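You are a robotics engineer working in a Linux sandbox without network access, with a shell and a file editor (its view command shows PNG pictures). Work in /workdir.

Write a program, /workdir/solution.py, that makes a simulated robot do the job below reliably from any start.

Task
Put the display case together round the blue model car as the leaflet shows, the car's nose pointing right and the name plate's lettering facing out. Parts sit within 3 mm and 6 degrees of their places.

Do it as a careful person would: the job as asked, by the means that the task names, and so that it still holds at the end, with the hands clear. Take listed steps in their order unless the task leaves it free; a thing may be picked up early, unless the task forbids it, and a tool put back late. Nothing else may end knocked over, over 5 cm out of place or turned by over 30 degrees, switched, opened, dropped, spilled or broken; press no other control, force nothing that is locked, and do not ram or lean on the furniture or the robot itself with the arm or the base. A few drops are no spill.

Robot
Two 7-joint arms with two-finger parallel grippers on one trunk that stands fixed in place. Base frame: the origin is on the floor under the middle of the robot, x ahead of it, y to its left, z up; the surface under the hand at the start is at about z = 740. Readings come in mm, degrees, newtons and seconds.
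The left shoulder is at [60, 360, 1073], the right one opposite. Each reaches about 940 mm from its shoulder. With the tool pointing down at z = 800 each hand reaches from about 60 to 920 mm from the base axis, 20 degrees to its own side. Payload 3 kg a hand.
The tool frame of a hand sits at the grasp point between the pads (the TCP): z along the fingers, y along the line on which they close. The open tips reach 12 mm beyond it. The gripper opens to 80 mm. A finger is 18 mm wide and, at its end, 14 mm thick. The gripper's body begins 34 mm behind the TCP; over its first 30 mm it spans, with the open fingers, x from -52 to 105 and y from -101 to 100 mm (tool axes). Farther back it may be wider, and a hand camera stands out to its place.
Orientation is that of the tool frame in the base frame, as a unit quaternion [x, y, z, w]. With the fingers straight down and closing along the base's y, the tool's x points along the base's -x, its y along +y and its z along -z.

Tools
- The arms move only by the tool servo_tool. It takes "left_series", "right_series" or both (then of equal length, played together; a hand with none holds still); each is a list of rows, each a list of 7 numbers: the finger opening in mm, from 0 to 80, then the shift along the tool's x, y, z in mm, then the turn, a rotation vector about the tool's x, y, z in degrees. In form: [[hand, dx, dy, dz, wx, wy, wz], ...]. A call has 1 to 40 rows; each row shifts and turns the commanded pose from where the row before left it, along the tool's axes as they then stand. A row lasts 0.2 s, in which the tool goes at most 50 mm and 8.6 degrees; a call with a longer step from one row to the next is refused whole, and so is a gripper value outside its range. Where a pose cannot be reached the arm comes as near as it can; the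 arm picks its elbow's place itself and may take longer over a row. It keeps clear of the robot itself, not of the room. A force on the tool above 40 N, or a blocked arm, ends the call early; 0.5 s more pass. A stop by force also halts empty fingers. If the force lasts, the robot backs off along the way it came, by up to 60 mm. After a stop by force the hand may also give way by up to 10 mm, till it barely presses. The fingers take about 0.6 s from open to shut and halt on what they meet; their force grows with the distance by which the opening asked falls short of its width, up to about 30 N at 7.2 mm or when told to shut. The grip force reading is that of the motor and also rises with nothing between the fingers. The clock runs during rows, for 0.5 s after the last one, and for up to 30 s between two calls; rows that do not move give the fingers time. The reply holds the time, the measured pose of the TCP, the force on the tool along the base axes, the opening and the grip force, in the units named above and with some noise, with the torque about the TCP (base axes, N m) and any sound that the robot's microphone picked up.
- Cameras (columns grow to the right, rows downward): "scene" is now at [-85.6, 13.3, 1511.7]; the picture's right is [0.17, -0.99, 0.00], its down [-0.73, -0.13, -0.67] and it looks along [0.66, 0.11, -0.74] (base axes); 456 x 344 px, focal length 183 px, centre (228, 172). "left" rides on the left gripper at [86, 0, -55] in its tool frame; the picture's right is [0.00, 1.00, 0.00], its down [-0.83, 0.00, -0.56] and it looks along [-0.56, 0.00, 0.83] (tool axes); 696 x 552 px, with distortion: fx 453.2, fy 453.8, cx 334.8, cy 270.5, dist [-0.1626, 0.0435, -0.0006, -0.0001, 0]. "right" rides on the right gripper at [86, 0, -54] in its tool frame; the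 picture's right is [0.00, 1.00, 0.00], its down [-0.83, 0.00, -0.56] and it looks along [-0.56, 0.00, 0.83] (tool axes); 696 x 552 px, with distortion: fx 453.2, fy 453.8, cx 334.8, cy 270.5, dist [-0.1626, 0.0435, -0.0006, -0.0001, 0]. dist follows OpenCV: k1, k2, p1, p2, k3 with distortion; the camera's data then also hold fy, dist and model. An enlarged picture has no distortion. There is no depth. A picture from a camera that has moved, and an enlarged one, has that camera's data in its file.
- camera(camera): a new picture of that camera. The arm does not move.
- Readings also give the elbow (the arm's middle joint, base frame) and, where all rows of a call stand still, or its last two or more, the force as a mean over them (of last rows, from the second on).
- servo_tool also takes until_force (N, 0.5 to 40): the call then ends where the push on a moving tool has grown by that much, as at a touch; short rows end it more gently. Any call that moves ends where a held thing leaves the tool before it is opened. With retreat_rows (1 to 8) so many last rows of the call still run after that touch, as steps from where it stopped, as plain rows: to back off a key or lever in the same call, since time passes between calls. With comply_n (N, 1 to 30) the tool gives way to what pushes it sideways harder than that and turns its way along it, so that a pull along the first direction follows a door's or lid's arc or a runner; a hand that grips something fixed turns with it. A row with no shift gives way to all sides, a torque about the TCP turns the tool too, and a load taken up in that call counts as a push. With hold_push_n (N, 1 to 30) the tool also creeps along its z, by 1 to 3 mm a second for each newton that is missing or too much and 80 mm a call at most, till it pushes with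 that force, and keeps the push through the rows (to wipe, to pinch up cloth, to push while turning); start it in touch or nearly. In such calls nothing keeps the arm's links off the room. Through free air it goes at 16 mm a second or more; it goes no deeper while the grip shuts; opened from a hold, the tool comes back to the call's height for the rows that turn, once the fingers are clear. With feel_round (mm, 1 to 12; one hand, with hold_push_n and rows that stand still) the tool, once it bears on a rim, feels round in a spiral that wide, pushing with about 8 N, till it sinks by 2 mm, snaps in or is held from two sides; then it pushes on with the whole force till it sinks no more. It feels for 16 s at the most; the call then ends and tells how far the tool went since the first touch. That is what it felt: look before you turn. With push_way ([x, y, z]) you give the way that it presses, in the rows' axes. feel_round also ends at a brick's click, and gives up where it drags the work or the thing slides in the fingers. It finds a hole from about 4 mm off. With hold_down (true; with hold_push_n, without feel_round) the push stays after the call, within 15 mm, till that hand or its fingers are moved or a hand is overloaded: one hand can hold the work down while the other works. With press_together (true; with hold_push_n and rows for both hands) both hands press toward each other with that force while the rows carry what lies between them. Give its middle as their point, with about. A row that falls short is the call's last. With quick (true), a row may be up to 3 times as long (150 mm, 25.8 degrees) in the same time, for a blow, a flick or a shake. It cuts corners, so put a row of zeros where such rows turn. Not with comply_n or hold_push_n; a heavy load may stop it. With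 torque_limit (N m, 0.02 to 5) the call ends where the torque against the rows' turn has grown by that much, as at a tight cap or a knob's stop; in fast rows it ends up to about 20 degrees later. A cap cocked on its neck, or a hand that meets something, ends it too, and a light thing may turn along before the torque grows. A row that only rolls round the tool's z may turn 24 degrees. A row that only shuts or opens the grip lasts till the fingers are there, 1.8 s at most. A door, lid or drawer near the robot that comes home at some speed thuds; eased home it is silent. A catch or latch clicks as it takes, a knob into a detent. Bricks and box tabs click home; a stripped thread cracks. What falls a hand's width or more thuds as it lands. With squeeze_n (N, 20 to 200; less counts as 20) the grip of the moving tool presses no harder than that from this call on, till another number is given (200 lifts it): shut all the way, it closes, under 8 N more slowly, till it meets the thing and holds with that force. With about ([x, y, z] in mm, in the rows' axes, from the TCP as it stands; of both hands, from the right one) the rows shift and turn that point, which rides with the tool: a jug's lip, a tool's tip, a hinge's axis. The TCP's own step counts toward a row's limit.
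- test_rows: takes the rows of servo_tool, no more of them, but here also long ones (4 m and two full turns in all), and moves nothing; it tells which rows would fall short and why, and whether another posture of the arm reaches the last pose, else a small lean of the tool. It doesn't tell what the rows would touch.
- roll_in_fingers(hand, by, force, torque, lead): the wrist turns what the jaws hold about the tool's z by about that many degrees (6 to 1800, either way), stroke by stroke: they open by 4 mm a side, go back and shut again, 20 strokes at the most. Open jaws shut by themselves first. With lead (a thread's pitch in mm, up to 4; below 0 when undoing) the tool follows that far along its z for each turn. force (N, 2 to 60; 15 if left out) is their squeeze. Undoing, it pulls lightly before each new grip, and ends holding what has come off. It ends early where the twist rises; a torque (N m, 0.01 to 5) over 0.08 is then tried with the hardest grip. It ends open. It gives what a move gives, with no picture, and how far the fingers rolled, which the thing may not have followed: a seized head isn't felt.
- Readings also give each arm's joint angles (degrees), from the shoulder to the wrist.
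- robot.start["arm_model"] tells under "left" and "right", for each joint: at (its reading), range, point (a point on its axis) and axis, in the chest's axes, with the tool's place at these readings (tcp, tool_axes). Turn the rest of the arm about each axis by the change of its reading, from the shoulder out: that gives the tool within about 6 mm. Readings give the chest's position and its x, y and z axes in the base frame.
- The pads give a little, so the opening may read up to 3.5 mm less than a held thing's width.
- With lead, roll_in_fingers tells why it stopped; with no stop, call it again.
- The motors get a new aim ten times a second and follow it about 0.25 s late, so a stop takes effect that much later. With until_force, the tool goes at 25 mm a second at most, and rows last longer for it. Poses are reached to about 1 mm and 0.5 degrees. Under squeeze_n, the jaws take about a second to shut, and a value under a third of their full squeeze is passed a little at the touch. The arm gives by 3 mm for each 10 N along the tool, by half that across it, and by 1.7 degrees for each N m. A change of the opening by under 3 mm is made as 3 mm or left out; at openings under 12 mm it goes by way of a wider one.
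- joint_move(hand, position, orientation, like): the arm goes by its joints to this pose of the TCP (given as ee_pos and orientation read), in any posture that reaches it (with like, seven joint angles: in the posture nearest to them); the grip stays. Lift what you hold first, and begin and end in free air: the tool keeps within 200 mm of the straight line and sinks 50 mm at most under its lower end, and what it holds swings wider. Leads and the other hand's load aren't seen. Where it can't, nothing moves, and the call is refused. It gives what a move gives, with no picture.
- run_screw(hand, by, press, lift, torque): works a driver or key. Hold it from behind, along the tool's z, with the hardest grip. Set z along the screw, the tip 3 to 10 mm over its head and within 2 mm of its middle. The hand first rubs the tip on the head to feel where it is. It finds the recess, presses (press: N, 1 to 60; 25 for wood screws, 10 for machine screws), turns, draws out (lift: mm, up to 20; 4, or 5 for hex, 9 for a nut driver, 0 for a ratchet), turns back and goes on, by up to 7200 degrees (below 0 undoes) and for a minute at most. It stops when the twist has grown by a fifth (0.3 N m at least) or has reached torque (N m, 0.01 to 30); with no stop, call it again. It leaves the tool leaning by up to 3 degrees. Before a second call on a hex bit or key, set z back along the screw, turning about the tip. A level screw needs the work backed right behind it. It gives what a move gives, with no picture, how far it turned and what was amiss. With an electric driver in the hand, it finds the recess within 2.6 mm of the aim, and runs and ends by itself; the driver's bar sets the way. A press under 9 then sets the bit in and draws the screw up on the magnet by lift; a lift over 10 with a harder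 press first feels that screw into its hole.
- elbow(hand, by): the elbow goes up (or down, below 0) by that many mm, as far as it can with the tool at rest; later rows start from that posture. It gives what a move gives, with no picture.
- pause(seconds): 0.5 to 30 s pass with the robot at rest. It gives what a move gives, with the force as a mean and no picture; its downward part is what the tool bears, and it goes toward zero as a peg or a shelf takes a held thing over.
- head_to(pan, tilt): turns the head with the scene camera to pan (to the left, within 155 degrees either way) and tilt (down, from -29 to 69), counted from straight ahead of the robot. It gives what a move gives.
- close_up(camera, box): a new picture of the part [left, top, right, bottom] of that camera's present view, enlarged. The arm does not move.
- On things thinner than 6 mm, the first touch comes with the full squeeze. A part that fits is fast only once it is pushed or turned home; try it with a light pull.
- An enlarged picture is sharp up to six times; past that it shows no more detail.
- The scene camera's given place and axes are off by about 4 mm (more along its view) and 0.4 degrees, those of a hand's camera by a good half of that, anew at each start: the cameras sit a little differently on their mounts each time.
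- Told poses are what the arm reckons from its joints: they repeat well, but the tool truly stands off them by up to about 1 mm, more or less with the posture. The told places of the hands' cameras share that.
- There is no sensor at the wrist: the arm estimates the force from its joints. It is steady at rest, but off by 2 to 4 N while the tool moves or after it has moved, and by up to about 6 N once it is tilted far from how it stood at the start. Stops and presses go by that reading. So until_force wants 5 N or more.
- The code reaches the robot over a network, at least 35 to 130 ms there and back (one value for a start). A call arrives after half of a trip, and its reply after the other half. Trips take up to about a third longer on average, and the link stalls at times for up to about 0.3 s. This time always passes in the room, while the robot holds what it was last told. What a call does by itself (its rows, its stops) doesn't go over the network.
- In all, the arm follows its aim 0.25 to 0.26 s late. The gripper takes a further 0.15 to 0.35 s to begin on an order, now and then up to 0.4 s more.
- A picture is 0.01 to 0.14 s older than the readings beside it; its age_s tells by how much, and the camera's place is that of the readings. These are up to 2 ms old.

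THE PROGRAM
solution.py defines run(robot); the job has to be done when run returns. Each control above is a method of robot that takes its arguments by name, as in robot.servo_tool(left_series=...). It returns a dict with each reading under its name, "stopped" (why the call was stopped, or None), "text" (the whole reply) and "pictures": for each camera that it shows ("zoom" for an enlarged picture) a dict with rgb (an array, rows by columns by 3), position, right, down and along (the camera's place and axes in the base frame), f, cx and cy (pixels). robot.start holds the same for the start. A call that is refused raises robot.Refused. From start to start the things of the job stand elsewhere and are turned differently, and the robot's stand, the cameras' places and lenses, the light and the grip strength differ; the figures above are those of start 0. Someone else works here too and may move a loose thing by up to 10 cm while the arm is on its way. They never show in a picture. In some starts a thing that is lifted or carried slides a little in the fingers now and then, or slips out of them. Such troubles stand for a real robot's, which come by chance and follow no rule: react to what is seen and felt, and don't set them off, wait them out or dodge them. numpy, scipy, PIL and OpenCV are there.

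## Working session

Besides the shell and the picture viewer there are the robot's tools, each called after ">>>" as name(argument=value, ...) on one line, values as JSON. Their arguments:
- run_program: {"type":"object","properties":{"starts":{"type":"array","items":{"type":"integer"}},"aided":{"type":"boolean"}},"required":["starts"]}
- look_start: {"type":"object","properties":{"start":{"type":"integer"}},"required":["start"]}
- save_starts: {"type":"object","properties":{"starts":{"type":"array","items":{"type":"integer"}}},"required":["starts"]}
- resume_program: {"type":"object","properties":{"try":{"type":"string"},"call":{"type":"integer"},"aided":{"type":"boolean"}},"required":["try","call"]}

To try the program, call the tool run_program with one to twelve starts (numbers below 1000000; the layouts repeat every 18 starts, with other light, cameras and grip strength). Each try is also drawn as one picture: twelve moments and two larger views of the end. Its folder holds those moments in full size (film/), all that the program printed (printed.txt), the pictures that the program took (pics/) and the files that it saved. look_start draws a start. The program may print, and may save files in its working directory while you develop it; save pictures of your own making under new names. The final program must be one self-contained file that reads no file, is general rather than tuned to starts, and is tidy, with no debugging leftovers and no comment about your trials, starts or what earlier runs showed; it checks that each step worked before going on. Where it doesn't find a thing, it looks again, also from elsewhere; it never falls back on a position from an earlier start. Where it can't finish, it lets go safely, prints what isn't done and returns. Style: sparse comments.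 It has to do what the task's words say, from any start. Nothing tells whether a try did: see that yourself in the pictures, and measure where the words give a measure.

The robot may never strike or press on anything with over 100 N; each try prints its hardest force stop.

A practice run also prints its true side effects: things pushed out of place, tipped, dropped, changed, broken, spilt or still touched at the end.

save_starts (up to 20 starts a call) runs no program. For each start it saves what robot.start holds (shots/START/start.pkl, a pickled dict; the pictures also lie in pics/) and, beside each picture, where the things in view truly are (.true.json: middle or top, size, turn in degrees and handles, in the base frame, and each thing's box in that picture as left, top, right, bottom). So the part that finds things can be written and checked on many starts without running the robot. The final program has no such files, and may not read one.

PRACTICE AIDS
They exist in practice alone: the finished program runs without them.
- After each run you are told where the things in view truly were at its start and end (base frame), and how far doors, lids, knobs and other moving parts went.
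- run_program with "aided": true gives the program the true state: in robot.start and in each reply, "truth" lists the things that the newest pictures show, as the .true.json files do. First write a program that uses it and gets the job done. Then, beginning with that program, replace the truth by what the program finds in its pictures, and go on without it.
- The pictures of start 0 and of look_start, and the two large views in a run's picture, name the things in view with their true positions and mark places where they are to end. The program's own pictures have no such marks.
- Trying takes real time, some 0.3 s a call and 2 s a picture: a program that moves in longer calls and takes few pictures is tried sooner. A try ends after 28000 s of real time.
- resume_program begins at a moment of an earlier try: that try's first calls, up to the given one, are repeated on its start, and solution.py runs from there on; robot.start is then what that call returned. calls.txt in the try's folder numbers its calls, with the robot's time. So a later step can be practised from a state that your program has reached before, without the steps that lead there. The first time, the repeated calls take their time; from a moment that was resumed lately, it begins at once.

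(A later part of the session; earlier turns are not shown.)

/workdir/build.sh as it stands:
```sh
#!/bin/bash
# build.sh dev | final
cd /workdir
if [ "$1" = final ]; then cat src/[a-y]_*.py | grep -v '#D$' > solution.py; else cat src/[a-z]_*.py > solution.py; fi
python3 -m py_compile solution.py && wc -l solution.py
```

```bash
cd /workdir; cat src/g_build.py src/z_dev.py drop.py e.py
```

```text
# ---------------------------------------------------------------- handling

Hold = collections.namedtuple("Hold", "cost arm grip place")


class Builder(Scout):
    def effort(self, arm, part, place, grip):
        """How awkward it is for the arm to have this grip on the part at that place."""
        at = place @ grip.pose
        way = [at, at @ pose(z=-25), at @ pose(z=-55), raised(at, part.entry + 30)]
        if at[2, 2] > 0.05 or not all(self.allowed(arm, m) for m in way) or arm.strain(at_height(at, self.kit[2, 3] + 130)) > 0.99:
            return np.inf
        # Only from in front of the lettering does the camera see the studs under the name plate.
        if part.shape is PLATE and self.misfit(part.at(place)) < 1 and (grip.pose @ arm.camera)[1, 3] > -60:
            return np.inf
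        room = np.inf
        for m in way:
            room = min(room, self.room(arm, m, grip.opening, part))
            if room < 0.5:
                return np.inf
        return 12 * max(0, max(map(arm.strain, way)) - 0.85) + 4 / (room + 1) + abs(arm.wind(at) - 45 * arm.side) / 400

    def site(self, part, place):
        """For an arm and the number of a grip, the easiest hold on the part at that place."""
        @functools.lru_cache(None)
        def hold(arm, number):
            grip = part.shape.grips[number]
            return min((Hold(self.effort(arm, part, place @ turn, grip), arm, grip, place @ turn)
                        for turn in part.shape.turns), key=lambda h: h.cost)
        return hold

    def link(self, part, start, end):
        """The cheapest hold at the start that also serves at the end, or None."""
        best, least = None, np.inf
        for (number, grip), arm in itertools.product(enumerate(part.shape.grips), self.arms):
            if grip.cost < least and grip.cost + start(arm, number).cost < least:
                cost = grip.cost + start(arm, number).cost + end(arm, number).cost
                if cost < least:
                    best, least = start(arm, number), cost
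        return best

    def spots(self, part):
        """Free places on the bench for setting the part down, the near and well turned first."""
        goal, found = self.goal(part), []
        if part.shape in RACKED:
            yield self.kit @ part.home
        places = grid((-160, -60, 0, 60), np.arange(-480, 481, 40), (0,))
        for rest in part.shape.rests if part.shape is PLATE else part.shape.rests[:1]:
            for (x, y, _), yaw in itertools.product(places, range(0, 360, 30)):
                place = self.kit @ pose(x, y, 0, yaw) @ rest
                turn = min(np.degrees(np.arccos(np.clip((np.trace((place @ t)[:3, :3].T @ goal[:3, :3]) - 1) / 2, -1, 1)))
                           for t in part.shape.turns[:4])
                found.append((np.linalg.norm(place[:2, 3] - part.pose[:2, 3]) + 2 * turn, place))
        for _, place in sorted(found, key=lambda pair: pair[0]):
            rim = apply(place, part.shape.corners)
            rim += 8 * unit((rim - place[:3, 3]) * (1, 1, 0))
            floor = self.floor(rim)
            place = raised(place, floor[0] - part.at(place).heights()[0])
            lifted = part.at(raised(place, 3))
            if (np.ptp(floor) == 0 and floor[0] < self.kit[2, 3] and apply(inv(self.kit), rim)[:, 0].min() > -205
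                    and self.plinth.gap(lifted) > 25 and all(lifted.gap(t) > 18 for t in self.things(part) if t is not self.bench)):
                yield place

    def plan(self, part, goal, onward):
        """A hold on the part that serves at the goal, else at a spot from which it can go on."""
        start = self.site(part, part.pose)
        hold = goal is not None and self.link(part, start, self.site(part, goal))
        if hold:
            return hold, goal
        for spot in itertools.islice(self.spots(part), 400):
            hold = self.link(part, start, self.site(part, spot))
            if hold and onward(spot):
                return hold, spot
        raise Failure(f"no way to take hold of the {part.name}")

    def pick(self, part, hold, destination):
        arm, grip = hold.arm, hold.grip
        log("plan", part.name, arm.name, hold.cost, grip.cost, arm.split(hold.place @ grip.pose))  #D
        part.pose, arm.grip = hold.place, 80.0
        self.overlook(arm, part.pose[:3, 3], destination[:3, 3])
        self.travel(arm, part.pose @ grip.pose @ pose(45 * (part.shape is LONG_PANE), 0, -60))
        views = []
        tilt = 0.3 if abs(part.pose[2, :3]).max() > 0.9999 else 1.5
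        play = 1.5 if part.gap(self.holders) < -2 else 3
        for back, sigma in ((24, (play, play, 1.5, tilt, tilt, play / 2)), (0, (1, 1, 1, tilt, tilt, 1))):
            views.append(self.look(arm) if views else self.anchored(arm))
            fit = locate(part, views, sigma, pose(*part.pose[:3, 3]), slack=0.3)
            log("pick", part.name, arm.name, fit.count, fit.matches, fit.x[:6])  #D
            if fit.matches[-1] < 0.42 or np.any(np.array(apart(fit.pose, hold.place)) > (8, 7)):
                part.lose()
                self.go(arm, raised(arm.aim, 40))
                raise Trouble(f"the {part.name} is not where it was")
            part.pose, arm.grip = fit.pose, grip.opening if not back else min(80, grip.opening + 14)
            target = part.pose @ grip.pose @ pose(z=-back)
            if back:
                self.go(arm, target, step=15)
        near = target @ pose(z=-20)
        if self.go(arm, near, near, near, target, step=4, until_force=8):
            if apart(arm.pose, target)[0] > 4:
                self.go(arm, arm.aim @ pose(z=-50), step=15)
                for other in self.parts:
                    if other is part or other.shape in (CAR, LID, PLATE) and not other.seated:
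                        other.lose()
                raise Trouble(f"the fingers met something at the {part.name}")
            self.go(arm, raised(arm.pose, 0.7))
        arm.jaws(0)
        log("grip", arm.width, untwist(inv(target) @ arm.pose))  #D
        if abs(arm.width + 0.7 - grip.width) > (1.6 if grip.width < 6 else 4.5):
            self.let_go(arm, grip.opening)
            part.lose()
            raise Trouble(f"the grip on the {part.name} failed")
        arm.load, arm.held, arm.hold, arm.hold_width = part, inv(grip.pose), grip, arm.width
        part.seated = False
        self.go(arm, raised(arm.aim, 30 + part.entry * (self.misfit(part) < 8)), step=10)

    def let_go(self, arm, opening):
        arm.load = None
        arm.jaws(opening)
        self.go(arm, arm.aim @ pose(z=-50), step=15)

    def misfit(self, part):
        """How far the part is from its place, in mm; two degrees count as one mm."""
        goal = self.goal(part)
        return min(np.max(np.array(apart(part.pose @ turn, goal)) / (1, 2)) for turn in part.shape.turns)

    def in_hand(self, arm, views):
        """Fits the held part as it was gripped and, if that is poor, as it may have sunk or swung since."""
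        part, fall = arm.load, -arm.pose[2, :3] * (1, 0, 1)
        sway, along = (0.3, 1 + 2 * (part.misses > 1)) if arm.hold.width < 6 else (1, 1.2)

        def fitted(sunk, swung, slack):
            def held(x):
                return twist(np.r_[x[:3] + (sunk + x[9]) * fall, x[3:6]]) @ pose(pitch=swung) @ arm.held

            def vary(x):
                place = arm.pose @ held(x)
                return [inv(view.pose) @ shifted(place, x[6:9] * (view is not views[0])) for view in views]

            fit = Fit([(view, part) for view in views], vary,
                      np.r_[along, 0.5, 1.2, sway, slack, sway, views[0].doubt, 2 * slack], 10)
            fit.held, fit.score = held(fit.x), fit.match - 0.03 * bool(sunk or swung) - (abs(sunk) + abs(swung)) / 1000
            return fit

        fit = max([fitted(0, 0, 1)] + [fitted(sunk, 0, 1.5) for sunk in (-4, 4, 8, 12, 16, 20)], key=lambda fit: fit.score)
        if fit.least < 0.6 or part.doubts or part.shape is PLATE:
            tries = itertools.product((0, 7, 14), (7, -7, 14, -14, 21, -21, 28, -28))
            fit = max([fit] + [fitted(sunk, swung, 2) for sunk, swung in tries], key=lambda fit: fit.score)
        return fit

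    def inspect(self, arm, helper):
        """Measures how the part sits in the fingers and tells whether that is as it was thought."""
        part = arm.load
        views = [self.anchored(arm)]
        if helper:
            ends = apply(part.pose, np.outer((-1, 1), (part.shape.boxes[0, 3], 0, 0))) - (0, 0, 45)
            views.append(self.anchored(helper, ends if part.shape in PANES else ()))
            views += views[1].details
        fit = self.in_hand(arm, views)
        change = max(apart(fit.held, arm.held))
        log("inspect", part.name, fit.count, fit.matches, untwist(fit.held @ inv(arm.held)), fit.x[6:9], "SLID" if change > 2.5 else "")  #D
        if fit.match < 0.45 or change > 2.5 and not helper and not part.doubts:
            part.doubts += 1
            return False
        arm.correct(pose(*fit.x[6:9]))
        arm.held = fit.held
        part.pose = arm.pose @ arm.held
        return change < 2.5

    def observer(self, arm):
        """Brings the other hand to where its camera sees the held part, if there is room for it."""
        try:
            return self.visit(arm.load.points(), max(230, 2.4 * arm.load.shape.radius), [arm.other], part=arm.load)
        except Trouble as trouble:
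            print(trouble)
            return None

    def way_in(self, arm, place):
        """The best of the like-looking turns of the held part at that place, or None if the hand cannot get there."""
        part, grip = arm.load, arm.hold._replace(pose=inv(arm.held))
        cost, place = min(((self.effort(arm, part, place @ turn, grip), place @ turn) for turn in part.shape.turns),
                          key=lambda pair: pair[0])
        return place if cost < np.inf else None

    def deliver(self, arm, goal, onward):
        """Takes the held part to the goal, else to a spot from which it can go on, else to any spot."""
        if goal is not None and self.way_in(arm, goal) is not None:
            return self.put(arm, self.way_in(arm, goal), True)
        spots = [spot for spot in itertools.islice(self.spots(arm.load), 400) if self.way_in(arm, spot) is not None]
        if not spots:
            raise Failure(f"the {arm.load.name} cannot be set down as it is held")
        return self.put(arm, self.way_in(arm, next(filter(onward, spots), spots[0])), False)

    def put(self, arm, place, final):
        part, helper = arm.load, None
        entry = part.entry if final else 18 if part.shape in RACKED else 4
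        self.travel(arm, raised(place, entry + 30) @ inv(arm.held))
        for height in (30, 14, 14, 14):
            if not helper and (part.doubts or final and (part.shape is not POST or arm.hold.cost > 0.6)):
                helper = part.shape is not PLATE and self.observer(arm)
            steady = self.inspect(arm, helper)
            if steady and (height < 30 or part.shape is not POST):
                break
            self.go(arm, raised(place, entry + 14) @ inv(arm.held), step=5, turn=3, until_force=10)
        aside = apply(pose(yaw=137 * part.misses), (1.5 * (part.misses > 1), 0, 0))
        hover = raised(shifted(place, aside), entry + 5)
        self.go(arm, hover @ inv(arm.held), step=5, turn=3, until_force=10)
        for _ in range(3):
            off = apply(part.pose, part.shape.corners) - apply(hover, part.shape.corners)
            log("hover", np.abs(off).max(0))  #D
            if abs(off[:, :2]).max() < 0.7 or off[:, 2].min() > 3:
                break
            self.go(arm, hover @ inv(arm.held), step=5, turn=3, until_force=10)
        touched = self.go(arm, raised(hover, -entry - 12) @ inv(arm.held), step=3, until_force=8)
        short = part.pose[2, 3] - place[2, 3]
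        log("down", touched, short, untwist(inv(place) @ part.pose), arm.force)  #D
        if short > (3 if final else 6) or not touched:
            part.doubts += 1
            part.misses += 1
            self.go(arm, raised(arm.aim, entry + 30 - short), step=8)
            raise Trouble(f"the {part.name} did not go home")
        self.let_go(arm, arm.hold.opening)
        arm.jaws(80)
        part.pose, part.doubts, part.misses = place, 0, 0
        self.check(part, arm)

    def check(self, part, arm):
        """Sees whether a part stands where it was put; where in doubt, also from elsewhere."""
        views = [self.anchored(arm)]
        while True:
            fit = locate(part, views[-2:], (2, 2, 1.5, 1.5, 1.5, 1.5), pose(*part.pose[:3, 3]))
            log("check", fit.count, fit.match, fit.x[:6], self.misfit(part.at(fit.pose)))  #D
            if fit.count > 20 and fit.match > 0.45 and max(np.divide(apart(fit.pose, part.pose), (1, 2))) < 2.2:
                part.seated = self.misfit(part) < 1
                part.pose = part.pose if part.seated else fit.pose
                return
            if len(views) > 2:
                return part.lose()
            arm = self.visit(part.points(), max(190, 2 * part.shape.radius), unlike=views, part=part)
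            views.append(self.anchored(arm))

    def bring(self, part, ready=None):
        """Gets the part into its place or, if ready is given, to any spot that passes that test."""
        onward = ready or (lambda spot: self.link(part, self.site(part, spot), self.site(part, self.goal(part))))
        troubles = collections.Counter()
        for _ in range(30):
            goal = None if ready else self.goal(part)
            try:
                arm = next((arm for arm in self.arms if arm.load is part), None)
                if part.pose is None:
                    self.find(part)
                    part.seated = self.misfit(part) < 2.5
                elif arm:
                    self.deliver(arm, goal, onward)
                elif ready(part.pose) if ready else part.seated:
                    return
                else:
                    self.pick(part, *self.plan(part, goal, onward))
            except Trouble as trouble:
                print(trouble)
                troubles[str(trouble)] += 1
                if max(troubles.values()) > 5:
                    break
        raise Failure(f"the {part.name} could not be brought to its place")

    def handy(self, plate, place):
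        """Whether a hand will still get at the name plate there when the case is built."""
        built = copy.copy(self)
        built.parts = [part.at(self.goal(part)) for part in self.parts if part is not plate]
        return built.link(plate, built.site(plate, place), built.site(plate, self.goal(plate)))

    def assemble(self):
        self.survey()
        for part in self.parts:
            if part.shape in RACKED:
                part.pose = self.kit @ part.home
        for part in self.parts:
            self.bring(part, lambda place: True)
        plate = self.parts[-1]
        self.bring(plate, functools.partial(self.handy, plate))
        for part in self.parts:
            self.bring(part)

    def withdraw(self):
        """Sets down whatever is still held and takes the hands away."""
        for arm in sorted(self.arms, key=lambda arm: not arm.load):
            for attempt in range(7):
                try:
                    if arm.load and attempt < 4:
                        self.deliver(arm, None, lambda spot: True)
                    elif arm.load:
                        self.lower(arm)
                    self.park(arm)
                    break
                except (Trouble, Failure) as reason:
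                    print(reason)

    def lower(self, arm):
        """Lowers the held part over a clear piece of the board till it touches, and lets go."""
        over = at_height(shifted(arm.aim, apply(self.kit, (20, 250 * arm.side, 0)) - arm.load.pose[:3, 3]), arm.aim[2, 3])
        self.travel(arm, at_height(over, self.kit[2, 3] + 180))
        self.go(arm, at_height(over, self.kit[2, 3] + BOARD), step=4, until_force=8)
        part = arm.load
        self.let_go(arm, arm.hold.opening)
        part.lose()


def kit_parts():
    """The parts in the order of the leaflet."""
    posts = [Part("corner post", POST, pose(x, y, 25.5), 18, pose(158, home, 21.5))
             for x, y, home in ((64, 110, 90), (-44, 110, 40), (64, -110, -60), (-44, -110, -10))]
    car = Part("car", CAR, pose(10, -0.6, 24, -90), 7, pose(40, -340))
    long_panes = [Part("long pane", LONG_PANE, pose(x, 0, 34, 90), 69, pose(33, y, 12)) for x, y in ((64, -175), (-44, -215))]
    short_panes = [Part("short pane", SHORT_PANE, pose(10, y, 34), 69, pose(145, home, 12)) for y, home in ((-110, 145), (110, 185))]
    lid = Part("lid", LID, pose(10, 0, 77.5, 90), 9, pose(30, 330))
    plate = Part("name plate", PLATE, pose(-68, 0, 9, -90), 8, pose(-30, 190))
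    return posts + [car] + long_panes + short_panes + [lid, plate]


def run(robot):
    builder = Builder(robot, kit_parts())
    try:
        builder.assemble()
    except (Trouble, Failure) as reason:
        print("Stopped:", reason)
    if builder.kit is not None:
        builder.withdraw()
    left = [part.name for part in builder.parts if not part.seated]
    print("Not done: " + ", ".join(left) if left else "The display case is complete.")


import pickle, time
np.set_printoptions(precision=2, suppress=True, linewidth=250)
_dev = {"n": 0, "t": 0, "truth": None}


def log(*a):
    def f(v):
        if isinstance(v, (float, np.floating)): return "%.2f" % v
        if isinstance(v, tuple): return "(" + " ".join(map(f, v)) + ")"
        return " ".join(str(v).split())
    with open("log.txt", "a") as o: o.write("%4.0f #%d " % (_dev["t"], _dev["n"]) + " ".join(map(f, a)) + "\n")


def keep(cell, arm, view):
    _dev["n"] += 1
    d = dict(_dev["pic"], arm=arm.name, mount=arm.mount, offset=arm.offset, white=arm.white, kit=cell.kit, plinth=cell.plinth.pose, truth=_dev["truth"],
             arms={a.name: (a.pose, a.width) for a in cell.arms}, held=arm.held, load=arm.load and cell.parts.index(arm.load),
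             parts=[(p.pose, p.seated) for p in cell.parts])
    d["rgb"] = cv2.imencode(".png", np.asarray(d["rgb"]))[1]
    pickle.dump(d, open("v%03d.pkl" % _dev["n"], "wb"))


_call = Arm.call


def _logged(self, control, **arguments):
    r = _call(self, control, **arguments)
    _dev["t"] = r.get("time", _dev["t"])
    if control == "camera": _dev["pic"], _dev["truth"] = r["pictures"][self.name], r.get("truth")
    if control == "close_up": _dev["pic"] = r["pictures"]["zoom"]
    extra = [l[:200] for l in r["text"].split("\n") if control not in ("camera", "close_up") and not l.startswith(("left_", "right_", "time", "chest", "head", "left joints", "right joints", "stopped", "stops so far", "hardest press"))]
    if extra or r.get("stopped") and "as much as was asked" not in r.get("stopped") or control == "joint_move":
        log("!!", control, self.name, r.get("stopped"), extra, self.pose[:3, 3], self.joints)
    if self.side < 0: _dev["elbow"] = min(_dev.get("elbow", 0), self.elbow[1])
    if self.load and control == "servo_tool": _dev["carry"] = _dev.get("carry", 0) + 1
    return r


Arm.call = _logged
_print = print


def print(*a):
    log("PRINT", *a)
    if not str(a[0]).startswith("#D"): _print(*a)


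_run = run


def run(robot):
    try:
        _run(robot)
    except Exception:
        import traceback
        open("log.txt", "a").write(traceback.format_exc()[-1200:])
        _print("CRASH")
    finally:
        log("END elbow", _dev.get("elbow"), "cpu", time.process_time())
        r = robot.camera(camera="scene")
        pickle.dump(dict(r["pictures"]["scene"], truth=r.get("truth")), open("end.pkl", "wb"))


# dev: let go of the part at a random row of its first transfer
_rng = np.random.default_rng(int(time.time() * 1000) % 100000)
_dev["armed"] = None
_play = Arm.play


def _playing(self, rows, **options):
    if self.load and _dev["armed"] is self.load and len(rows) > 8 and not options:
        _dev["armed"] = None
        k = int(_rng.uniform(0.2, 1.0) * min(len(rows), 40))
        rows = [r if i < max(k - 2, 0) else [min(80, self.width + 8)] + r[1:] for i, r in enumerate(rows[:k + 2])]
        _play(self, rows)
        self.call("pause", seconds=1)
        log("INJECT", self.load.name, k, self.pose[:3, 3])
        return "left the tool"
    return _play(self, rows, **options)


Arm.play = _playing


def sample(self, part):
    _dev["armed"] = part
    goal = self.goal(part)
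    try:
        hold, to = self.plan(part, goal, lambda s: True)
        self.pick(part, hold, to)
        n = _dev["n"]
        self.deliver(hold.arm, goal, lambda s: True)
        return
    except (Trouble, Failure) as t:
        print(t)
    if part.pose is not None: return
    for arm, place, view in self.before:
        self.travel(arm, place)
        self.anchored(arm)
    log("DROP", self.parts.index(part), n - 3, n - 2, _dev["n"] - 1, _dev["n"])


def assemble(self):
    self.survey()
    for part in self.parts:
        if part.shape in RACKED:
            part.pose = self.kit @ part.home
    for part in self.parts:
        self.bring(part, lambda place: True)
    P = self.parts
    if self.kit[1, 3] > 100:
        for part in P[:4] + [P[4], P[9], P[10]]: sample(self, part)
    else:
        for part in P[:5]: self.bring(part)
        for part in P[5:]: sample(self, part)


Builder.assemble = assemble
```

```bash
cd /workdir; ./build.sh dev; cat drop.py e.py >> solution.py; python3 -m py_compile solution.py; tail -5 solution.py; cat lib.py sh.py ev.py
```

```text
1546 solution.py
        for part in P[:5]: self.bring(part)
        for part in P[5:]: sample(self, part)


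Builder.assemble = assemble
import glob,pickle,sys,time,os
for _f in sorted(glob.glob('/workdir/src/[a-y]_*.py')): exec(compile(open(_f).read(),_f,'exec'))
np.set_printoptions(precision=2,suppress=True,linewidth=200)
def ld(f): return pickle.load(open(glob.glob(f)[0],'rb'))
def truth(p,name): return [t for t in p['truth'] if name in t['name']]
def draw(view,things,sc=2,crop=None,col=(0,0,255),gain=1.4,im=None):
    if im is None:
        im=cv2.resize((255*(np.clip(view.rgb,0,255)/255)**(1/gain)).astype(np.uint8)[...,::-1],None,fx=sc,fy=sc,interpolation=cv2.INTER_CUBIC)
    for t in things:
        e=t.shape.edges; P=apply(t.pose,e[:,:3]); s=view.shows(P,t); uv=(view.pixels(P[s])+.5)*sc-.5
        for u,v in uv: cv2.circle(im,(int(round(u*16)),int(round(v*16))),12,col,-1,cv2.LINE_AA,4)
    if crop is not None: im=im[int(crop[1]*sc):int(crop[3]*sc),int(crop[0]*sc):int(crop[2]*sc)]
    return im
def save(name,ims,cols=2,flip=True):
    h=max(i.shape[0] for i in ims); w=max(i.shape[1] for i in ims)
    ims=[np.pad(i[::-1,::-1] if flip else i,((0,h-i.shape[0]),(0,w-i.shape[1]),(0,0))) for i in ims]
    while len(ims)%cols: ims.append(np.zeros_like(ims[0]))
    cv2.imwrite(name,np.vstack([np.hstack(ims[i:i+cols]) for i in range(0,len(ims),cols)]))
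def hand_of(p): return Thing(hand_shape(round(p['width'])),p['tool'])
def mount_of(p):
    v=View(p); rel=inv(v.told)@p['tool']
    f=Fit([(v,Thing(PADS,p['tool']))],lambda x:[inv(twist(x))@rel],[2,2,4,.1,.1,.15]); return twist(f.x),f
def view_of(p,m):
    v=View(p,m); v.hands=[Thing(hand_shape(round(w)),T) for T,w in p['arms'].values()] if 'arms' in p else []; return v
def log(*a): print(*a)
class _R: pass
def replay(run,n):
    """cell, arm, view as they were at picture n of a dev run"""
    d=pickle.load(open(glob.glob(f'/workdir/runs/{run}*/v{n:03d}.pkl')[0],'rb')); d['rgb']=cv2.imdecode(d['rgb'],1)
    r=_R(); r.start=pickle.load(open('/workdir/shots/0/start.pkl','rb')); c=Builder(r,kit_parts()); c.lay_out(d['kit'])
    for p,(m,s) in zip(c.parts,d['parts']): p.pose,p.seated=m,s
    for a in c.arms:
        a.pose,a.width=d['arms'][a.name]; a.aim=a.pose; a.grip=a.width
        if a.name==d['arm']: arm=a
    arm.mount,arm.offset,arm.white,arm.held=d['mount'],d['offset'],d['white'],d['held']
    arm.load=None if d['load'] is None else c.parts[d['load']]
    if 'plinth' in d: c.plinth.pose=c.studs.pose=d['plinth']
    k=[n]
    def call(control,**kw):
        if control=='camera': k[0]=n; return {'pictures':{arm.name:d}}
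        k[0]+=1; z=pickle.load(open(glob.glob(f'/workdir/runs/{run}*/v{k[0]:03d}.pkl')[0],'rb')); z['rgb']=cv2.imdecode(z['rgb'],1); return {'pictures':{'zoom':z}}
    arm.call=call
    c.d=d
    return c,arm
def keep(*a): pass
def label(im,t,flip=True):
    im=np.ascontiguousarray(im[::-1,::-1]); cv2.putText(im,t,(4,18),0,.6,(0,0,255),2); return im
from lib import *
# sh.py run scale cols n n n ...   (overlay of the world model after anchoring; env RAW=1: none)
run,sc,cols=sys.argv[1],float(sys.argv[2]),int(sys.argv[3]); ims=[]
for n in sys.argv[4:]:
    c,arm=replay(run,int(n)); v=c.anchored(arm) if not os.environ.get('RAW') else c.look(arm)
    if arm.load: arm.load.pose=arm.pose@arm.held
    im=draw(v,[] if os.environ.get('RAW') else [c.plinth]+[p for p in c.parts if p.pose is not None],sc,gain=1.2)
    ims.append(label(im,n))
save('/workdir/tmp/m.png',ims,cols,False)
import sys,glob,re,pickle,numpy as np
# ev.py run : short digest of each start's log
for d in sorted(glob.glob(f'/workdir/runs/{sys.argv[1]}_*'),key=lambda s:int(s.split('start')[1])):
    L=open(d+'/log.txt').read().split('\n'); print('==',d.split('/')[-1],[l for l in L if 'END' in l])
    for l in L:
        nums=[float(x) for x in re.findall(r'-?\d+\.\d*',l)]
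        w=l.split()
        if len(w)<3: continue
        k=w[2]; bad=k in('PRINT',) or (k=='!!' and 'joint_move' not in l) or not w[1].startswith('#') or 'SLID' in l
        if k=='down': bad=abs(nums[0])>2.5 or max(map(abs,nums[1:3]))>1.5
        if k=='grip': bad=max(map(abs,nums[1:4]))>1.5
        if k=='check': bad=nums[0]<.55 or 1.6<nums[-1]<20
        if k=='anchor': bad=int(w[4])>60 and (nums[0]<.42 or max(map(abs,nums[1:4]))>3.2)
        if k=='recognise': bad=not nums
        if bad: print('  ',l[:int(sys.argv[2]) if len(sys.argv)>2 else 150])
```

>>> run_program(starts=[0,2,7,3,6,9], aided=true)

```text
start 0: the program ran to its end; ended at 220 s after 147 calls; force stops 0; side effects: none; picture: runs/032_start0/film.png
truly, at the start (base frame, mm): slotted corner post middle [665.0, 205.0, 793.0], turned -90.0 degrees; slotted corner post middle [665.0, 155.0, 793.0], turned -90.0 degrees; slotted corner post middle [665.0, 105.0, 793.0], turned -90.0 degrees; slotted corner post middle [665.0, 55.0, 793.0], turned -90.0 degrees; blue model car middle [541.0, -185.0, 774.0], turned 0.0 degrees; long clear pane middle [540.0, -60.0, 784.0], turned 0.0 degrees; long clear pane middle [540.0, -100.0, 784.0], turned 0.0 degrees; short clear pane middle [652.0, 300.0, 784.0], turned 0.0 degrees; short clear pane middle [652.0, 260.0, 784.0], turned 0.0 degrees; clear case lid middle [553.0, 445.0, 766.0], turned -138.0 degrees; name plate middle [490.0, 283.0, 759.0], turned 0.0 degrees; case plinth middle [507.0, 115.0, 765.0], turned -90.0 degrees; display case project board middle [560.0, 105.0, 754.0], turned -90.0 degrees
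truly, at the end (base frame, mm): slotted corner post middle [635.0, 189.0, 769.0], turned 91.0 degrees; slotted corner post middle [316.0, 154.0, 747.0], turned 132.0 degrees; slotted corner post middle [616.0, 30.0, 757.0], turned 166.0 degrees; slotted corner post middle [682.0, 54.0, 801.0], turned -91.0 degrees; blue model car middle [540.0, -184.0, 774.0], turned 0.0 degrees; long clear pane middle [540.0, -60.0, 784.0], turned 0.0 degrees; long clear pane middle [540.0, -100.0, 784.0], turned 0.0 degrees; short clear pane middle [652.0, 300.0, 784.0], turned 0.0 degrees; short clear pane middle [652.0, 260.0, 784.0], turned 0.0 degrees; clear case lid middle [553.0, 445.0, 766.0], turned -138.0 degrees; name plate middle [490.0, 283.0, 759.0], turned 0.0 degrees; display case project board middle [560.0, 105.0, 754.0], turned -90.0 degrees; case plinth middle [507.0, 115.0, 765.0], turned -90.0 degrees; display case leaflet middle [864.0, 160.0, 873.0], turned -81.0 degrees; folded blue t-shirt middle [660.0, 803.0, 771.0], turned -89.0 degrees; folded blue t-shirt middle [663.0, 807.0, 750.0], turned -91.0 degrees
the corner post slipped from the fingers
the corner post slipped from the fingers
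the corner post slipped from the fingers
the corner post slipped from the fingers
the fingers met something at the car
CRASH

start 2: the program ran to its end; ended at 245 s after 198 calls; force stops 1, the hardest at 42 N; side effects: none; picture: runs/032_start2/film.png
truly, at the start (base frame, mm): slotted corner post middle [815.0, 205.0, 793.0], turned -90.0 degrees; slotted corner post middle [815.0, 155.0, 793.0], turned -90.0 degrees; slotted corner post middle [815.0, 105.0, 793.0], turned -90.0 degrees; slotted corner post middle [815.0, 55.0, 793.0], turned -90.0 degrees; blue model car middle [653.0, -257.0, 769.0], turned -113.0 degrees; long clear pane middle [690.0, -60.0, 784.0], turned 0.0 degrees; long clear pane middle [690.0, -100.0, 784.0], turned 0.0 degrees; short clear pane middle [802.0, 300.0, 784.0], turned 0.0 degrees; short clear pane middle [802.0, 260.0, 784.0], turned 0.0 degrees; clear case lid middle [644.0, 413.0, 766.0], turned -10.0 degrees; name plate middle [626.0, 276.0, 759.0], turned -9.0 degrees; case plinth middle [657.0, 115.0, 765.0], turned -90.0 degrees; display case project board middle [710.0, 105.0, 754.0], turned -90.0 degrees
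truly, at the end (base frame, mm): slotted corner post middle [779.0, 201.0, 767.0], turned -121.0 degrees; slotted corner post middle [813.0, 154.0, 773.0], turned -12.0 degrees; slotted corner post middle [815.0, 105.0, 793.0], turned -90.0 degrees; slotted corner post middle [790.0, -8.0, 757.0], turned -12.0 degrees; blue model car middle [665.0, 39.0, 796.0], turned -103.0 degrees; long clear pane middle [690.0, -59.0, 784.0], turned 0.0 degrees; long clear pane middle [690.0, -100.0, 784.0], turned 0.0 degrees; short clear pane middle [802.0, 300.0, 784.0], turned 0.0 degrees; short clear pane middle [804.0, 259.0, 784.0], turned 0.0 degrees; clear case lid middle [651.0, 327.0, 797.0], turned -40.0 degrees; name plate middle [626.0, 276.0, 759.0], turned -9.0 degrees; case plinth middle [657.0, 115.0, 765.0], turned -90.0 degrees; display case project board middle [710.0, 105.0, 754.0], turned -90.0 degrees; display case leaflet middle [1010.0, 81.0, 873.0], turned -86.0 degrees
the corner post slipped from the fingers
the corner post slipped from the fingers
the corner post slipped from the fingers
the corner post slipped from the fingers
the car slipped from the fingers
the lid slipped from the fingers
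the fingers met something at the name plate
CRASH

start 7: the program ran to its end; ended at 298 s after 206 calls; force stops 0; side effects: none; picture: runs/032_start7/film.png
truly, at the start (base frame, mm): slotted corner post middle [615.0, 205.0, 793.0], turned -90.0 degrees; slotted corner post middle [615.0, 155.0, 793.0], turned -90.0 degrees; slotted corner post middle [615.0, 105.0, 793.0], turned -90.0 degrees; slotted corner post middle [615.0, 55.0, 793.0], turned -90.0 degrees; blue model car middle [471.0, -256.0, 769.0], turned 47.0 degrees; long clear pane middle [490.0, -60.0, 784.0], turned 0.0 degrees; long clear pane middle [490.0, -100.0, 784.0], turned 0.0 degrees; short clear pane middle [602.0, 300.0, 784.0], turned 0.0 degrees; short clear pane middle [602.0, 260.0, 784.0], turned 0.0 degrees; clear case lid middle [486.0, 481.0, 765.0], turned 144.0 degrees; name plate middle [440.0, 283.0, 759.0], turned 0.0 degrees; case plinth middle [457.0, 115.0, 765.0], turned -90.0 degrees; display case project board middle [510.0, 105.0, 754.0], turned -90.0 degrees; display case leaflet middle [826.0, 168.0, 873.0], turned -101.0 degrees
truly, at the end (base frame, mm): slotted corner post middle [632.0, 241.0, 757.0], turned 171.0 degrees; slotted corner post middle [629.0, 156.0, 802.0], turned -90.0 degrees; slotted corner post middle [462.0, 25.0, 779.0], turned 90.0 degrees; slotted corner post middle [603.0, 50.0, 809.0], turned -90.0 degrees; blue model car middle [470.0, -266.0, 769.0], turned 43.0 degrees; long clear pane middle [490.0, -60.0, 784.0], turned 0.0 degrees; long clear pane middle [490.0, -100.0, 784.0], turned 0.0 degrees; short clear pane middle [602.0, 300.0, 784.0], turned 0.0 degrees; short clear pane middle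 [602.0, 260.0, 784.0], turned 0.0 degrees; clear case lid middle [486.0, 481.0, 765.0], turned 144.0 degrees; name plate middle [405.0, 150.0, 778.0], turned -16.0 degrees; folded blue t-shirt middle [610.0, 803.0, 771.0], turned -89.0 degrees; folded blue t-shirt middle [613.0, 807.0, 750.0], turned -91.0 degrees
the corner post slipped from the fingers
the corner post slipped from the fingers
the corner post slipped from the fingers
the corner post slipped from the fingers
the car slipped from the fingers
the lid slipped from the fingers
the name plate slipped from the fingers
Not done: corner post, corner post, corner post, corner post, car, long pane, long pane, short pane, short pane, lid, name plate

start 3: the program ran to its end; ended at 442 s after 330 calls; force stops 0; side effects: none; picture: runs/032_start3/film.png
truly, at the start (base frame, mm): slotted corner post middle [765.0, 105.0, 793.0], turned -90.0 degrees; slotted corner post middle [765.0, 55.0, 793.0], turned -90.0 degrees; slotted corner post middle [765.0, 5.0, 793.0], turned -90.0 degrees; slotted corner post middle [765.0, -45.0, 793.0], turned -90.0 degrees; blue model car middle [696.0, -341.0, 769.0], turned -100.0 degrees; long clear pane middle [640.0, -160.0, 784.0], turned 0.0 degrees; long clear pane middle [640.0, -200.0, 784.0], turned 0.0 degrees; short clear pane middle [752.0, 200.0, 784.0], turned 0.0 degrees; short clear pane middle [752.0, 160.0, 784.0], turned 0.0 degrees; clear case lid middle [606.0, 366.0, 765.0], turned -19.0 degrees; name plate middle [590.0, 183.0, 759.0], turned 0.0 degrees; case plinth middle [607.0, 15.0, 765.0], turned -90.0 degrees; display case project board middle [660.0, 5.0, 754.0], turned -90.0 degrees
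truly, at the end (base frame, mm): slotted corner post middle [671.0, 125.0, 797.0], turned 0.0 degrees; slotted corner post middle [563.0, 125.0, 797.0], turned 0.0 degrees; slotted corner post middle [563.0, -95.0, 797.0], turned -90.0 degrees; slotted corner post middle [672.0, -95.0, 797.0], turned -180.0 degrees; blue model car middle [616.0, 15.0, 796.0], turned -90.0 degrees; long clear pane middle [668.0, -39.0, 795.0], turned 52.0 degrees; long clear pane middle [485.0, 2.0, 749.0], turned 92.0 degrees; short clear pane middle [629.0, 135.0, 806.0], turned 4.0 degrees; short clear pane middle [648.0, -170.0, 761.0], turned 50.0 degrees; clear case lid middle [606.0, 372.0, 765.0], turned -17.0 degrees; name plate middle [471.0, 13.0, 753.0], turned -91.0 degrees
the car is not where it was
the long pane slipped from the fingers
the long pane slipped from the fingers
the short pane slipped from the fingers
the short pane slipped from the fingers
the lid slipped from the fingers
the name plate slipped from the fingers
Not done: long pane, long pane, short pane, short pane, lid, name plate

start 6: the program ran to its end; ended at 286 s after 208 calls; force stops 0; side effects: none; picture: runs/032_start6/film.png
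truly, at the start (base frame, mm): slotted corner post middle [665.0, 105.0, 793.0], turned -90.0 degrees; slotted corner post middle [665.0, 55.0, 793.0], turned -90.0 degrees; slotted corner post middle [665.0, 5.0, 793.0], turned -90.0 degrees; slotted corner post middle [665.0, -45.0, 793.0], turned -90.0 degrees; blue model car middle [541.0, -285.0, 774.0], turned 0.0 degrees; long clear pane middle [540.0, -160.0, 784.0], turned 0.0 degrees; long clear pane middle [540.0, -200.0, 784.0], turned 0.0 degrees; short clear pane middle [652.0, 200.0, 784.0], turned 0.0 degrees; short clear pane middle [652.0, 160.0, 784.0], turned 0.0 degrees; clear case lid middle [627.0, 343.0, 765.0], turned 13.0 degrees; name plate middle [472.0, 202.0, 759.0], turned 178.0 degrees; display case leaflet middle [857.0, -35.0, 873.0], turned -88.0 degrees; display case project board middle [560.0, 5.0, 754.0], turned -90.0 degrees; case plinth middle [507.0, 15.0, 765.0], turned -90.0 degrees
truly, at the end (base frame, mm): slotted corner post middle [571.0, 125.0, 797.0], turned 0.0 degrees; slotted corner post middle [463.0, 125.0, 797.0], turned 0.0 degrees; slotted corner post middle [698.0, -64.0, 757.0], turned -14.0 degrees; slotted corner post middle [571.0, -95.0, 797.0], turned 180.0 degrees; blue model car middle [541.0, -285.0, 774.0], turned 0.0 degrees; long clear pane middle [540.0, -160.0, 784.0], turned 0.0 degrees; long clear pane middle [540.0, -200.0, 784.0], turned 0.0 degrees; short clear pane middle [652.0, 200.0, 784.0], turned 0.0 degrees; short clear pane middle [652.0, 160.0, 784.0], turned 0.0 degrees; clear case lid middle [627.0, 343.0, 765.0], turned 13.0 degrees; name plate middle [472.0, 202.0, 759.0], turned 178.0 degrees; folded blue t-shirt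 middle [660.0, 703.0, 771.0], turned -89.0 degrees; folded blue t-shirt middle [663.0, 707.0, 750.0], turned -91.0 degrees
the corner post slipped from the fingers
no place to look from
the corner post slipped from the fingers
Stopped: no way to take hold of the corner post
Not done: corner post, car, long pane, long pane, short pane, short pane, lid, name plate

start 9: the program ran to its end; ended at 462 s after 313 calls; force stops 0; side effects: none; picture: runs/032_start9/film.png
truly, at the start (base frame, mm): slotted corner post middle [615.0, 105.0, 793.0], turned -90.0 degrees; slotted corner post middle [615.0, 55.0, 793.0], turned -90.0 degrees; slotted corner post middle [615.0, 5.0, 793.0], turned -90.0 degrees; slotted corner post middle [615.0, -45.0, 793.0], turned -90.0 degrees; blue model car middle [462.0, -364.0, 769.0], turned 114.0 degrees; long clear pane middle [490.0, -160.0, 784.0], turned 0.0 degrees; long clear pane middle [490.0, -200.0, 784.0], turned 0.0 degrees; short clear pane middle [602.0, 200.0, 784.0], turned 0.0 degrees; short clear pane middle [602.0, 160.0, 784.0], turned 0.0 degrees; clear case lid middle [460.0, 349.0, 764.0], turned 5.0 degrees; name plate middle [393.0, 193.0, 759.0], turned -142.0 degrees; display case leaflet middle [816.0, 142.0, 873.0], turned -83.0 degrees; case plinth middle [457.0, 15.0, 765.0], turned -90.0 degrees; display case project board middle [510.0, 5.0, 754.0], turned -90.0 degrees
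truly, at the end (base frame, mm): slotted corner post middle [521.0, 125.0, 797.0], turned 0.0 degrees; slotted corner post middle [413.0, 125.0, 797.0], turned 0.0 degrees; slotted corner post middle [413.0, -95.0, 797.0], turned -90.0 degrees; slotted corner post middle [521.0, -95.0, 797.0], turned -180.0 degrees; blue model car middle [468.0, 16.0, 796.0], turned -90.0 degrees; long clear pane middle [490.0, -143.0, 771.0], turned 2.0 degrees; long clear pane middle [476.0, -162.0, 776.0], turned 88.0 degrees; short clear pane middle [605.0, 200.0, 784.0], turned 0.0 degrees; short clear pane middle [602.0, 160.0, 784.0], turned 0.0 degrees; clear case lid middle [463.0, 349.0, 764.0], turned 5.0 degrees; name plate middle [389.0, 15.0, 781.0], turned -90.0 degrees; folded blue t-shirt middle [610.0, 703.0, 771.0], turned -89.0 degrees; folded blue t-shirt middle [613.0, 707.0, 750.0], turned -91.0 degrees
the long pane slipped from the fingers
the long pane slipped from the fingers
the short pane slipped from the fingers
the short pane slipped from the fingers
the lid slipped from the fingers
the name plate slipped from the fingers
Not done: long pane, long pane, short pane, short pane, lid, name plate
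```

```bash
cd /workdir; for s in 0 2 7 3 6 9; do echo == $s; grep -E "DROP|INJECT|PRINT|left the tool|Error" runs/032_start$s/log.txt | cut -c1-170; done
```

```text
== 0
  69 #12 INJECT corner post 15 [578.7 224.1 932.3]
  69 #12 PRINT the corner post slipped from the fingers
  78 #14 DROP 0 9 10 13 14
 105 #18 INJECT corner post 17 [463.3 225.5 871.9]
 105 #18 PRINT the corner post slipped from the fingers
 116 #20 DROP 1 15 16 19 20
 138 #24 INJECT corner post 5 [602.4 22.1 892.2]
 138 #24 PRINT the corner post slipped from the fingers
 144 #26 DROP 2 21 22 25 26
 172 #30 INJECT corner post 15 [479.8 13. 893. ]
 172 #30 PRINT the corner post slipped from the fingers
 179 #32 DROP 3 27 28 31 32
 204 #36 PRINT the fingers met something at the car
    log("DROP", self.parts.index(part), n - 3, n - 2, _dev["n"] - 1, _dev["n"])
UnboundLocalError: cannot access local variable 'n' where it is not associated with a value
== 2
  67 #12 INJECT corner post 11 [721. 225.4 880.2]
  67 #12 PRINT the corner post slipped from the fingers
  74 #14 DROP 0 9 10 13 14
  96 #18 INJECT corner post 8 [646.5 213.4 892.6]
  96 #18 PRINT the corner post slipped from the fingers
 105 #20 DROP 1 15 16 19 20
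 129 #24 INJECT corner post 9 [720.8 5.1 872.6]
 129 #24 PRINT the corner post slipped from the fingers
 134 #26 DROP 2 21 22 25 26
 152 #30 INJECT corner post 5 [747.3 71.3 892.9]
 152 #30 PRINT the corner post slipped from the fingers
 157 #32 DROP 3 27 28 31 32
 185 #36 INJECT car 15 [666.4 112.9 905.8]
 185 #36 PRINT the car slipped from the fingers
 189 #38 DROP 4 33 34 37 38
 214 #42 INJECT lid 9 [654.7 277.9 898.5]
 214 #42 PRINT the lid slipped from the fingers
 217 #44 DROP 9 39 40 43 44
 236 #48 PRINT the fingers met something at the name plate
    log("DROP", self.parts.index(part), n - 3, n - 2, _dev["n"] - 1, _dev["n"])
UnboundLocalError: cannot access local variable 'n' where it is not associated with a value
== 7
  70 #12 INJECT corner post 10 [571.3 215.4 933.6]
  70 #12 PRINT the corner post slipped from the fingers
  76 #14 DROP 0 9 10 13 14
 103 #18 INJECT corner post 5 [583.3 166.7 893.1]
 103 #18 PRINT the corner post slipped from the fingers
 112 #20 DROP 1 15 16 19 20
 133 #24 INJECT corner post 6 [528.7 11. 893.3]
 133 #24 PRINT the corner post slipped from the fingers
 138 #26 DROP 2 21 22 25 26
 159 #30 INJECT corner post 13 [460.1 29.5 892.9]
 159 #30 PRINT the corner post slipped from the fingers
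 164 #32 DROP 3 27 28 31 32
 195 #36 INJECT car 6 [ 470.4 -270.6 872.6]
 195 #36 PRINT the car slipped from the fingers
 211 #38 DROP 4 33 34 37 38
 245 #42 INJECT lid 4 [485.7 473.8 898.5]
 245 #42 PRINT the lid slipped from the fingers
 256 #44 DROP 9 39 40 43 44
 283 #48 INJECT name plate 17 [394.2 128.2 849.6]
 283 #48 PRINT the name plate slipped from the fingers
 294 #50 DROP 10 45 46 49 50
 298 #50 PRINT Not done: corner post, corner post, corner post, corner post, car, long pane, long pane, short pane, short pane, lid, name plate
== 3
 209 #41 PRINT the car is not where it was
 288 #54 INJECT long pane 15 [666.1 -11.2 946.7]
 288 #54 PRINT the long pane slipped from the fingers
 297 #56 DROP 5 51 52 55 56
 321 #60 INJECT long pane 16 [567.8 -0.5 945.9]
 321 #60 PRINT the long pane slipped from the fingers
 330 #62 DROP 6 57 58 61 62
 353 #66 INJECT short pane 15 [616.5 -94.5 927.3]
 353 #66 PRINT the short pane slipped from the fingers
 357 #68 DROP 7 63 64 67 68
 379 #72 INJECT short pane 10 [616.6 125.8 927.5]
 379 #72 PRINT the short pane slipped from the fingers
 384 #74 DROP 8 69 70 73 74
 404 #78 INJECT lid 6 [606.7 303.9 917.4]
 404 #78 PRINT the lid slipped from the fingers
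 408 #80 DROP 9 75 76 79 80
 433 #84 INJECT name plate 25 [541.1 14.81 831.1 ]
 433 #84 PRINT the name plate slipped from the fingers
 438 #86 DROP 10 81 82 85 86
 442 #86 PRINT Not done: long pane, long pane, short pane, short pane, lid, name plate
== 6
  56 #12 !! servo_tool left stopped in row 5 (left hand): the held thing left the tool; the commanded pose is now the measured one [] [664.73 105.3 850.79] [ 15.4 35.1 8.
  56 #12 PRINT the corner post slipped from the fingers
 119 #26 PRINT no place to look from
 259 #53 !! servo_tool left stopped in row 7 (left hand): the held thing left the tool; the commanded pose is now the measured one ['heard: thud'] [654.1 -0.5 953. ] [ 23
 259 #53 PRINT the corner post slipped from the fingers
 279 #57 PRINT Stopped: no way to take hold of the corner post
 286 #57 PRINT Not done: corner post, car, long pane, long pane, short pane, short pane, lid, name plate
== 9
 270 #49 INJECT long pane 7 [ 498.4 -119.3 946.9]
 270 #49 PRINT the long pane slipped from the fingers
 282 #51 DROP 5 46 47 50 51
 312 #55 INJECT long pane 15 [424.9 -18.3 946.5]
 312 #55 PRINT the long pane slipped from the fingers
 321 #57 DROP 6 52 53 56 57
 348 #61 INJECT short pane 4 [598.2 152.2 946.5]
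 348 #61 PRINT the short pane slipped from the fingers
 353 #63 DROP 7 58 59 62 63
 376 #67 INJECT short pane 3 [602.6 200.7 947. ]
 376 #67 PRINT the short pane slipped from the fingers
 382 #69 DROP 8 64 65 68 69
 407 #73 INJECT lid 4 [460.5 343.4 918. ]
 407 #73 PRINT the lid slipped from the fingers
 416 #75 DROP 9 70 71 74 75
 445 #79 INJECT name plate 18 [388.7 15.2 823.7]
 445 #79 PRINT the name plate slipped from the fingers
 455 #81 DROP 10 76 77 80 81
 462 #81 PRINT Not done: long pane, long pane, short pane, short pane, lid, name plate
```

```bash
cd /workdir; RAW=1 python3 sh.py 032_start0 0.62 4 9 13 10 14 15 19 16 20 21 25 22 26 27 31 28 32
```

```text
(no output)
```

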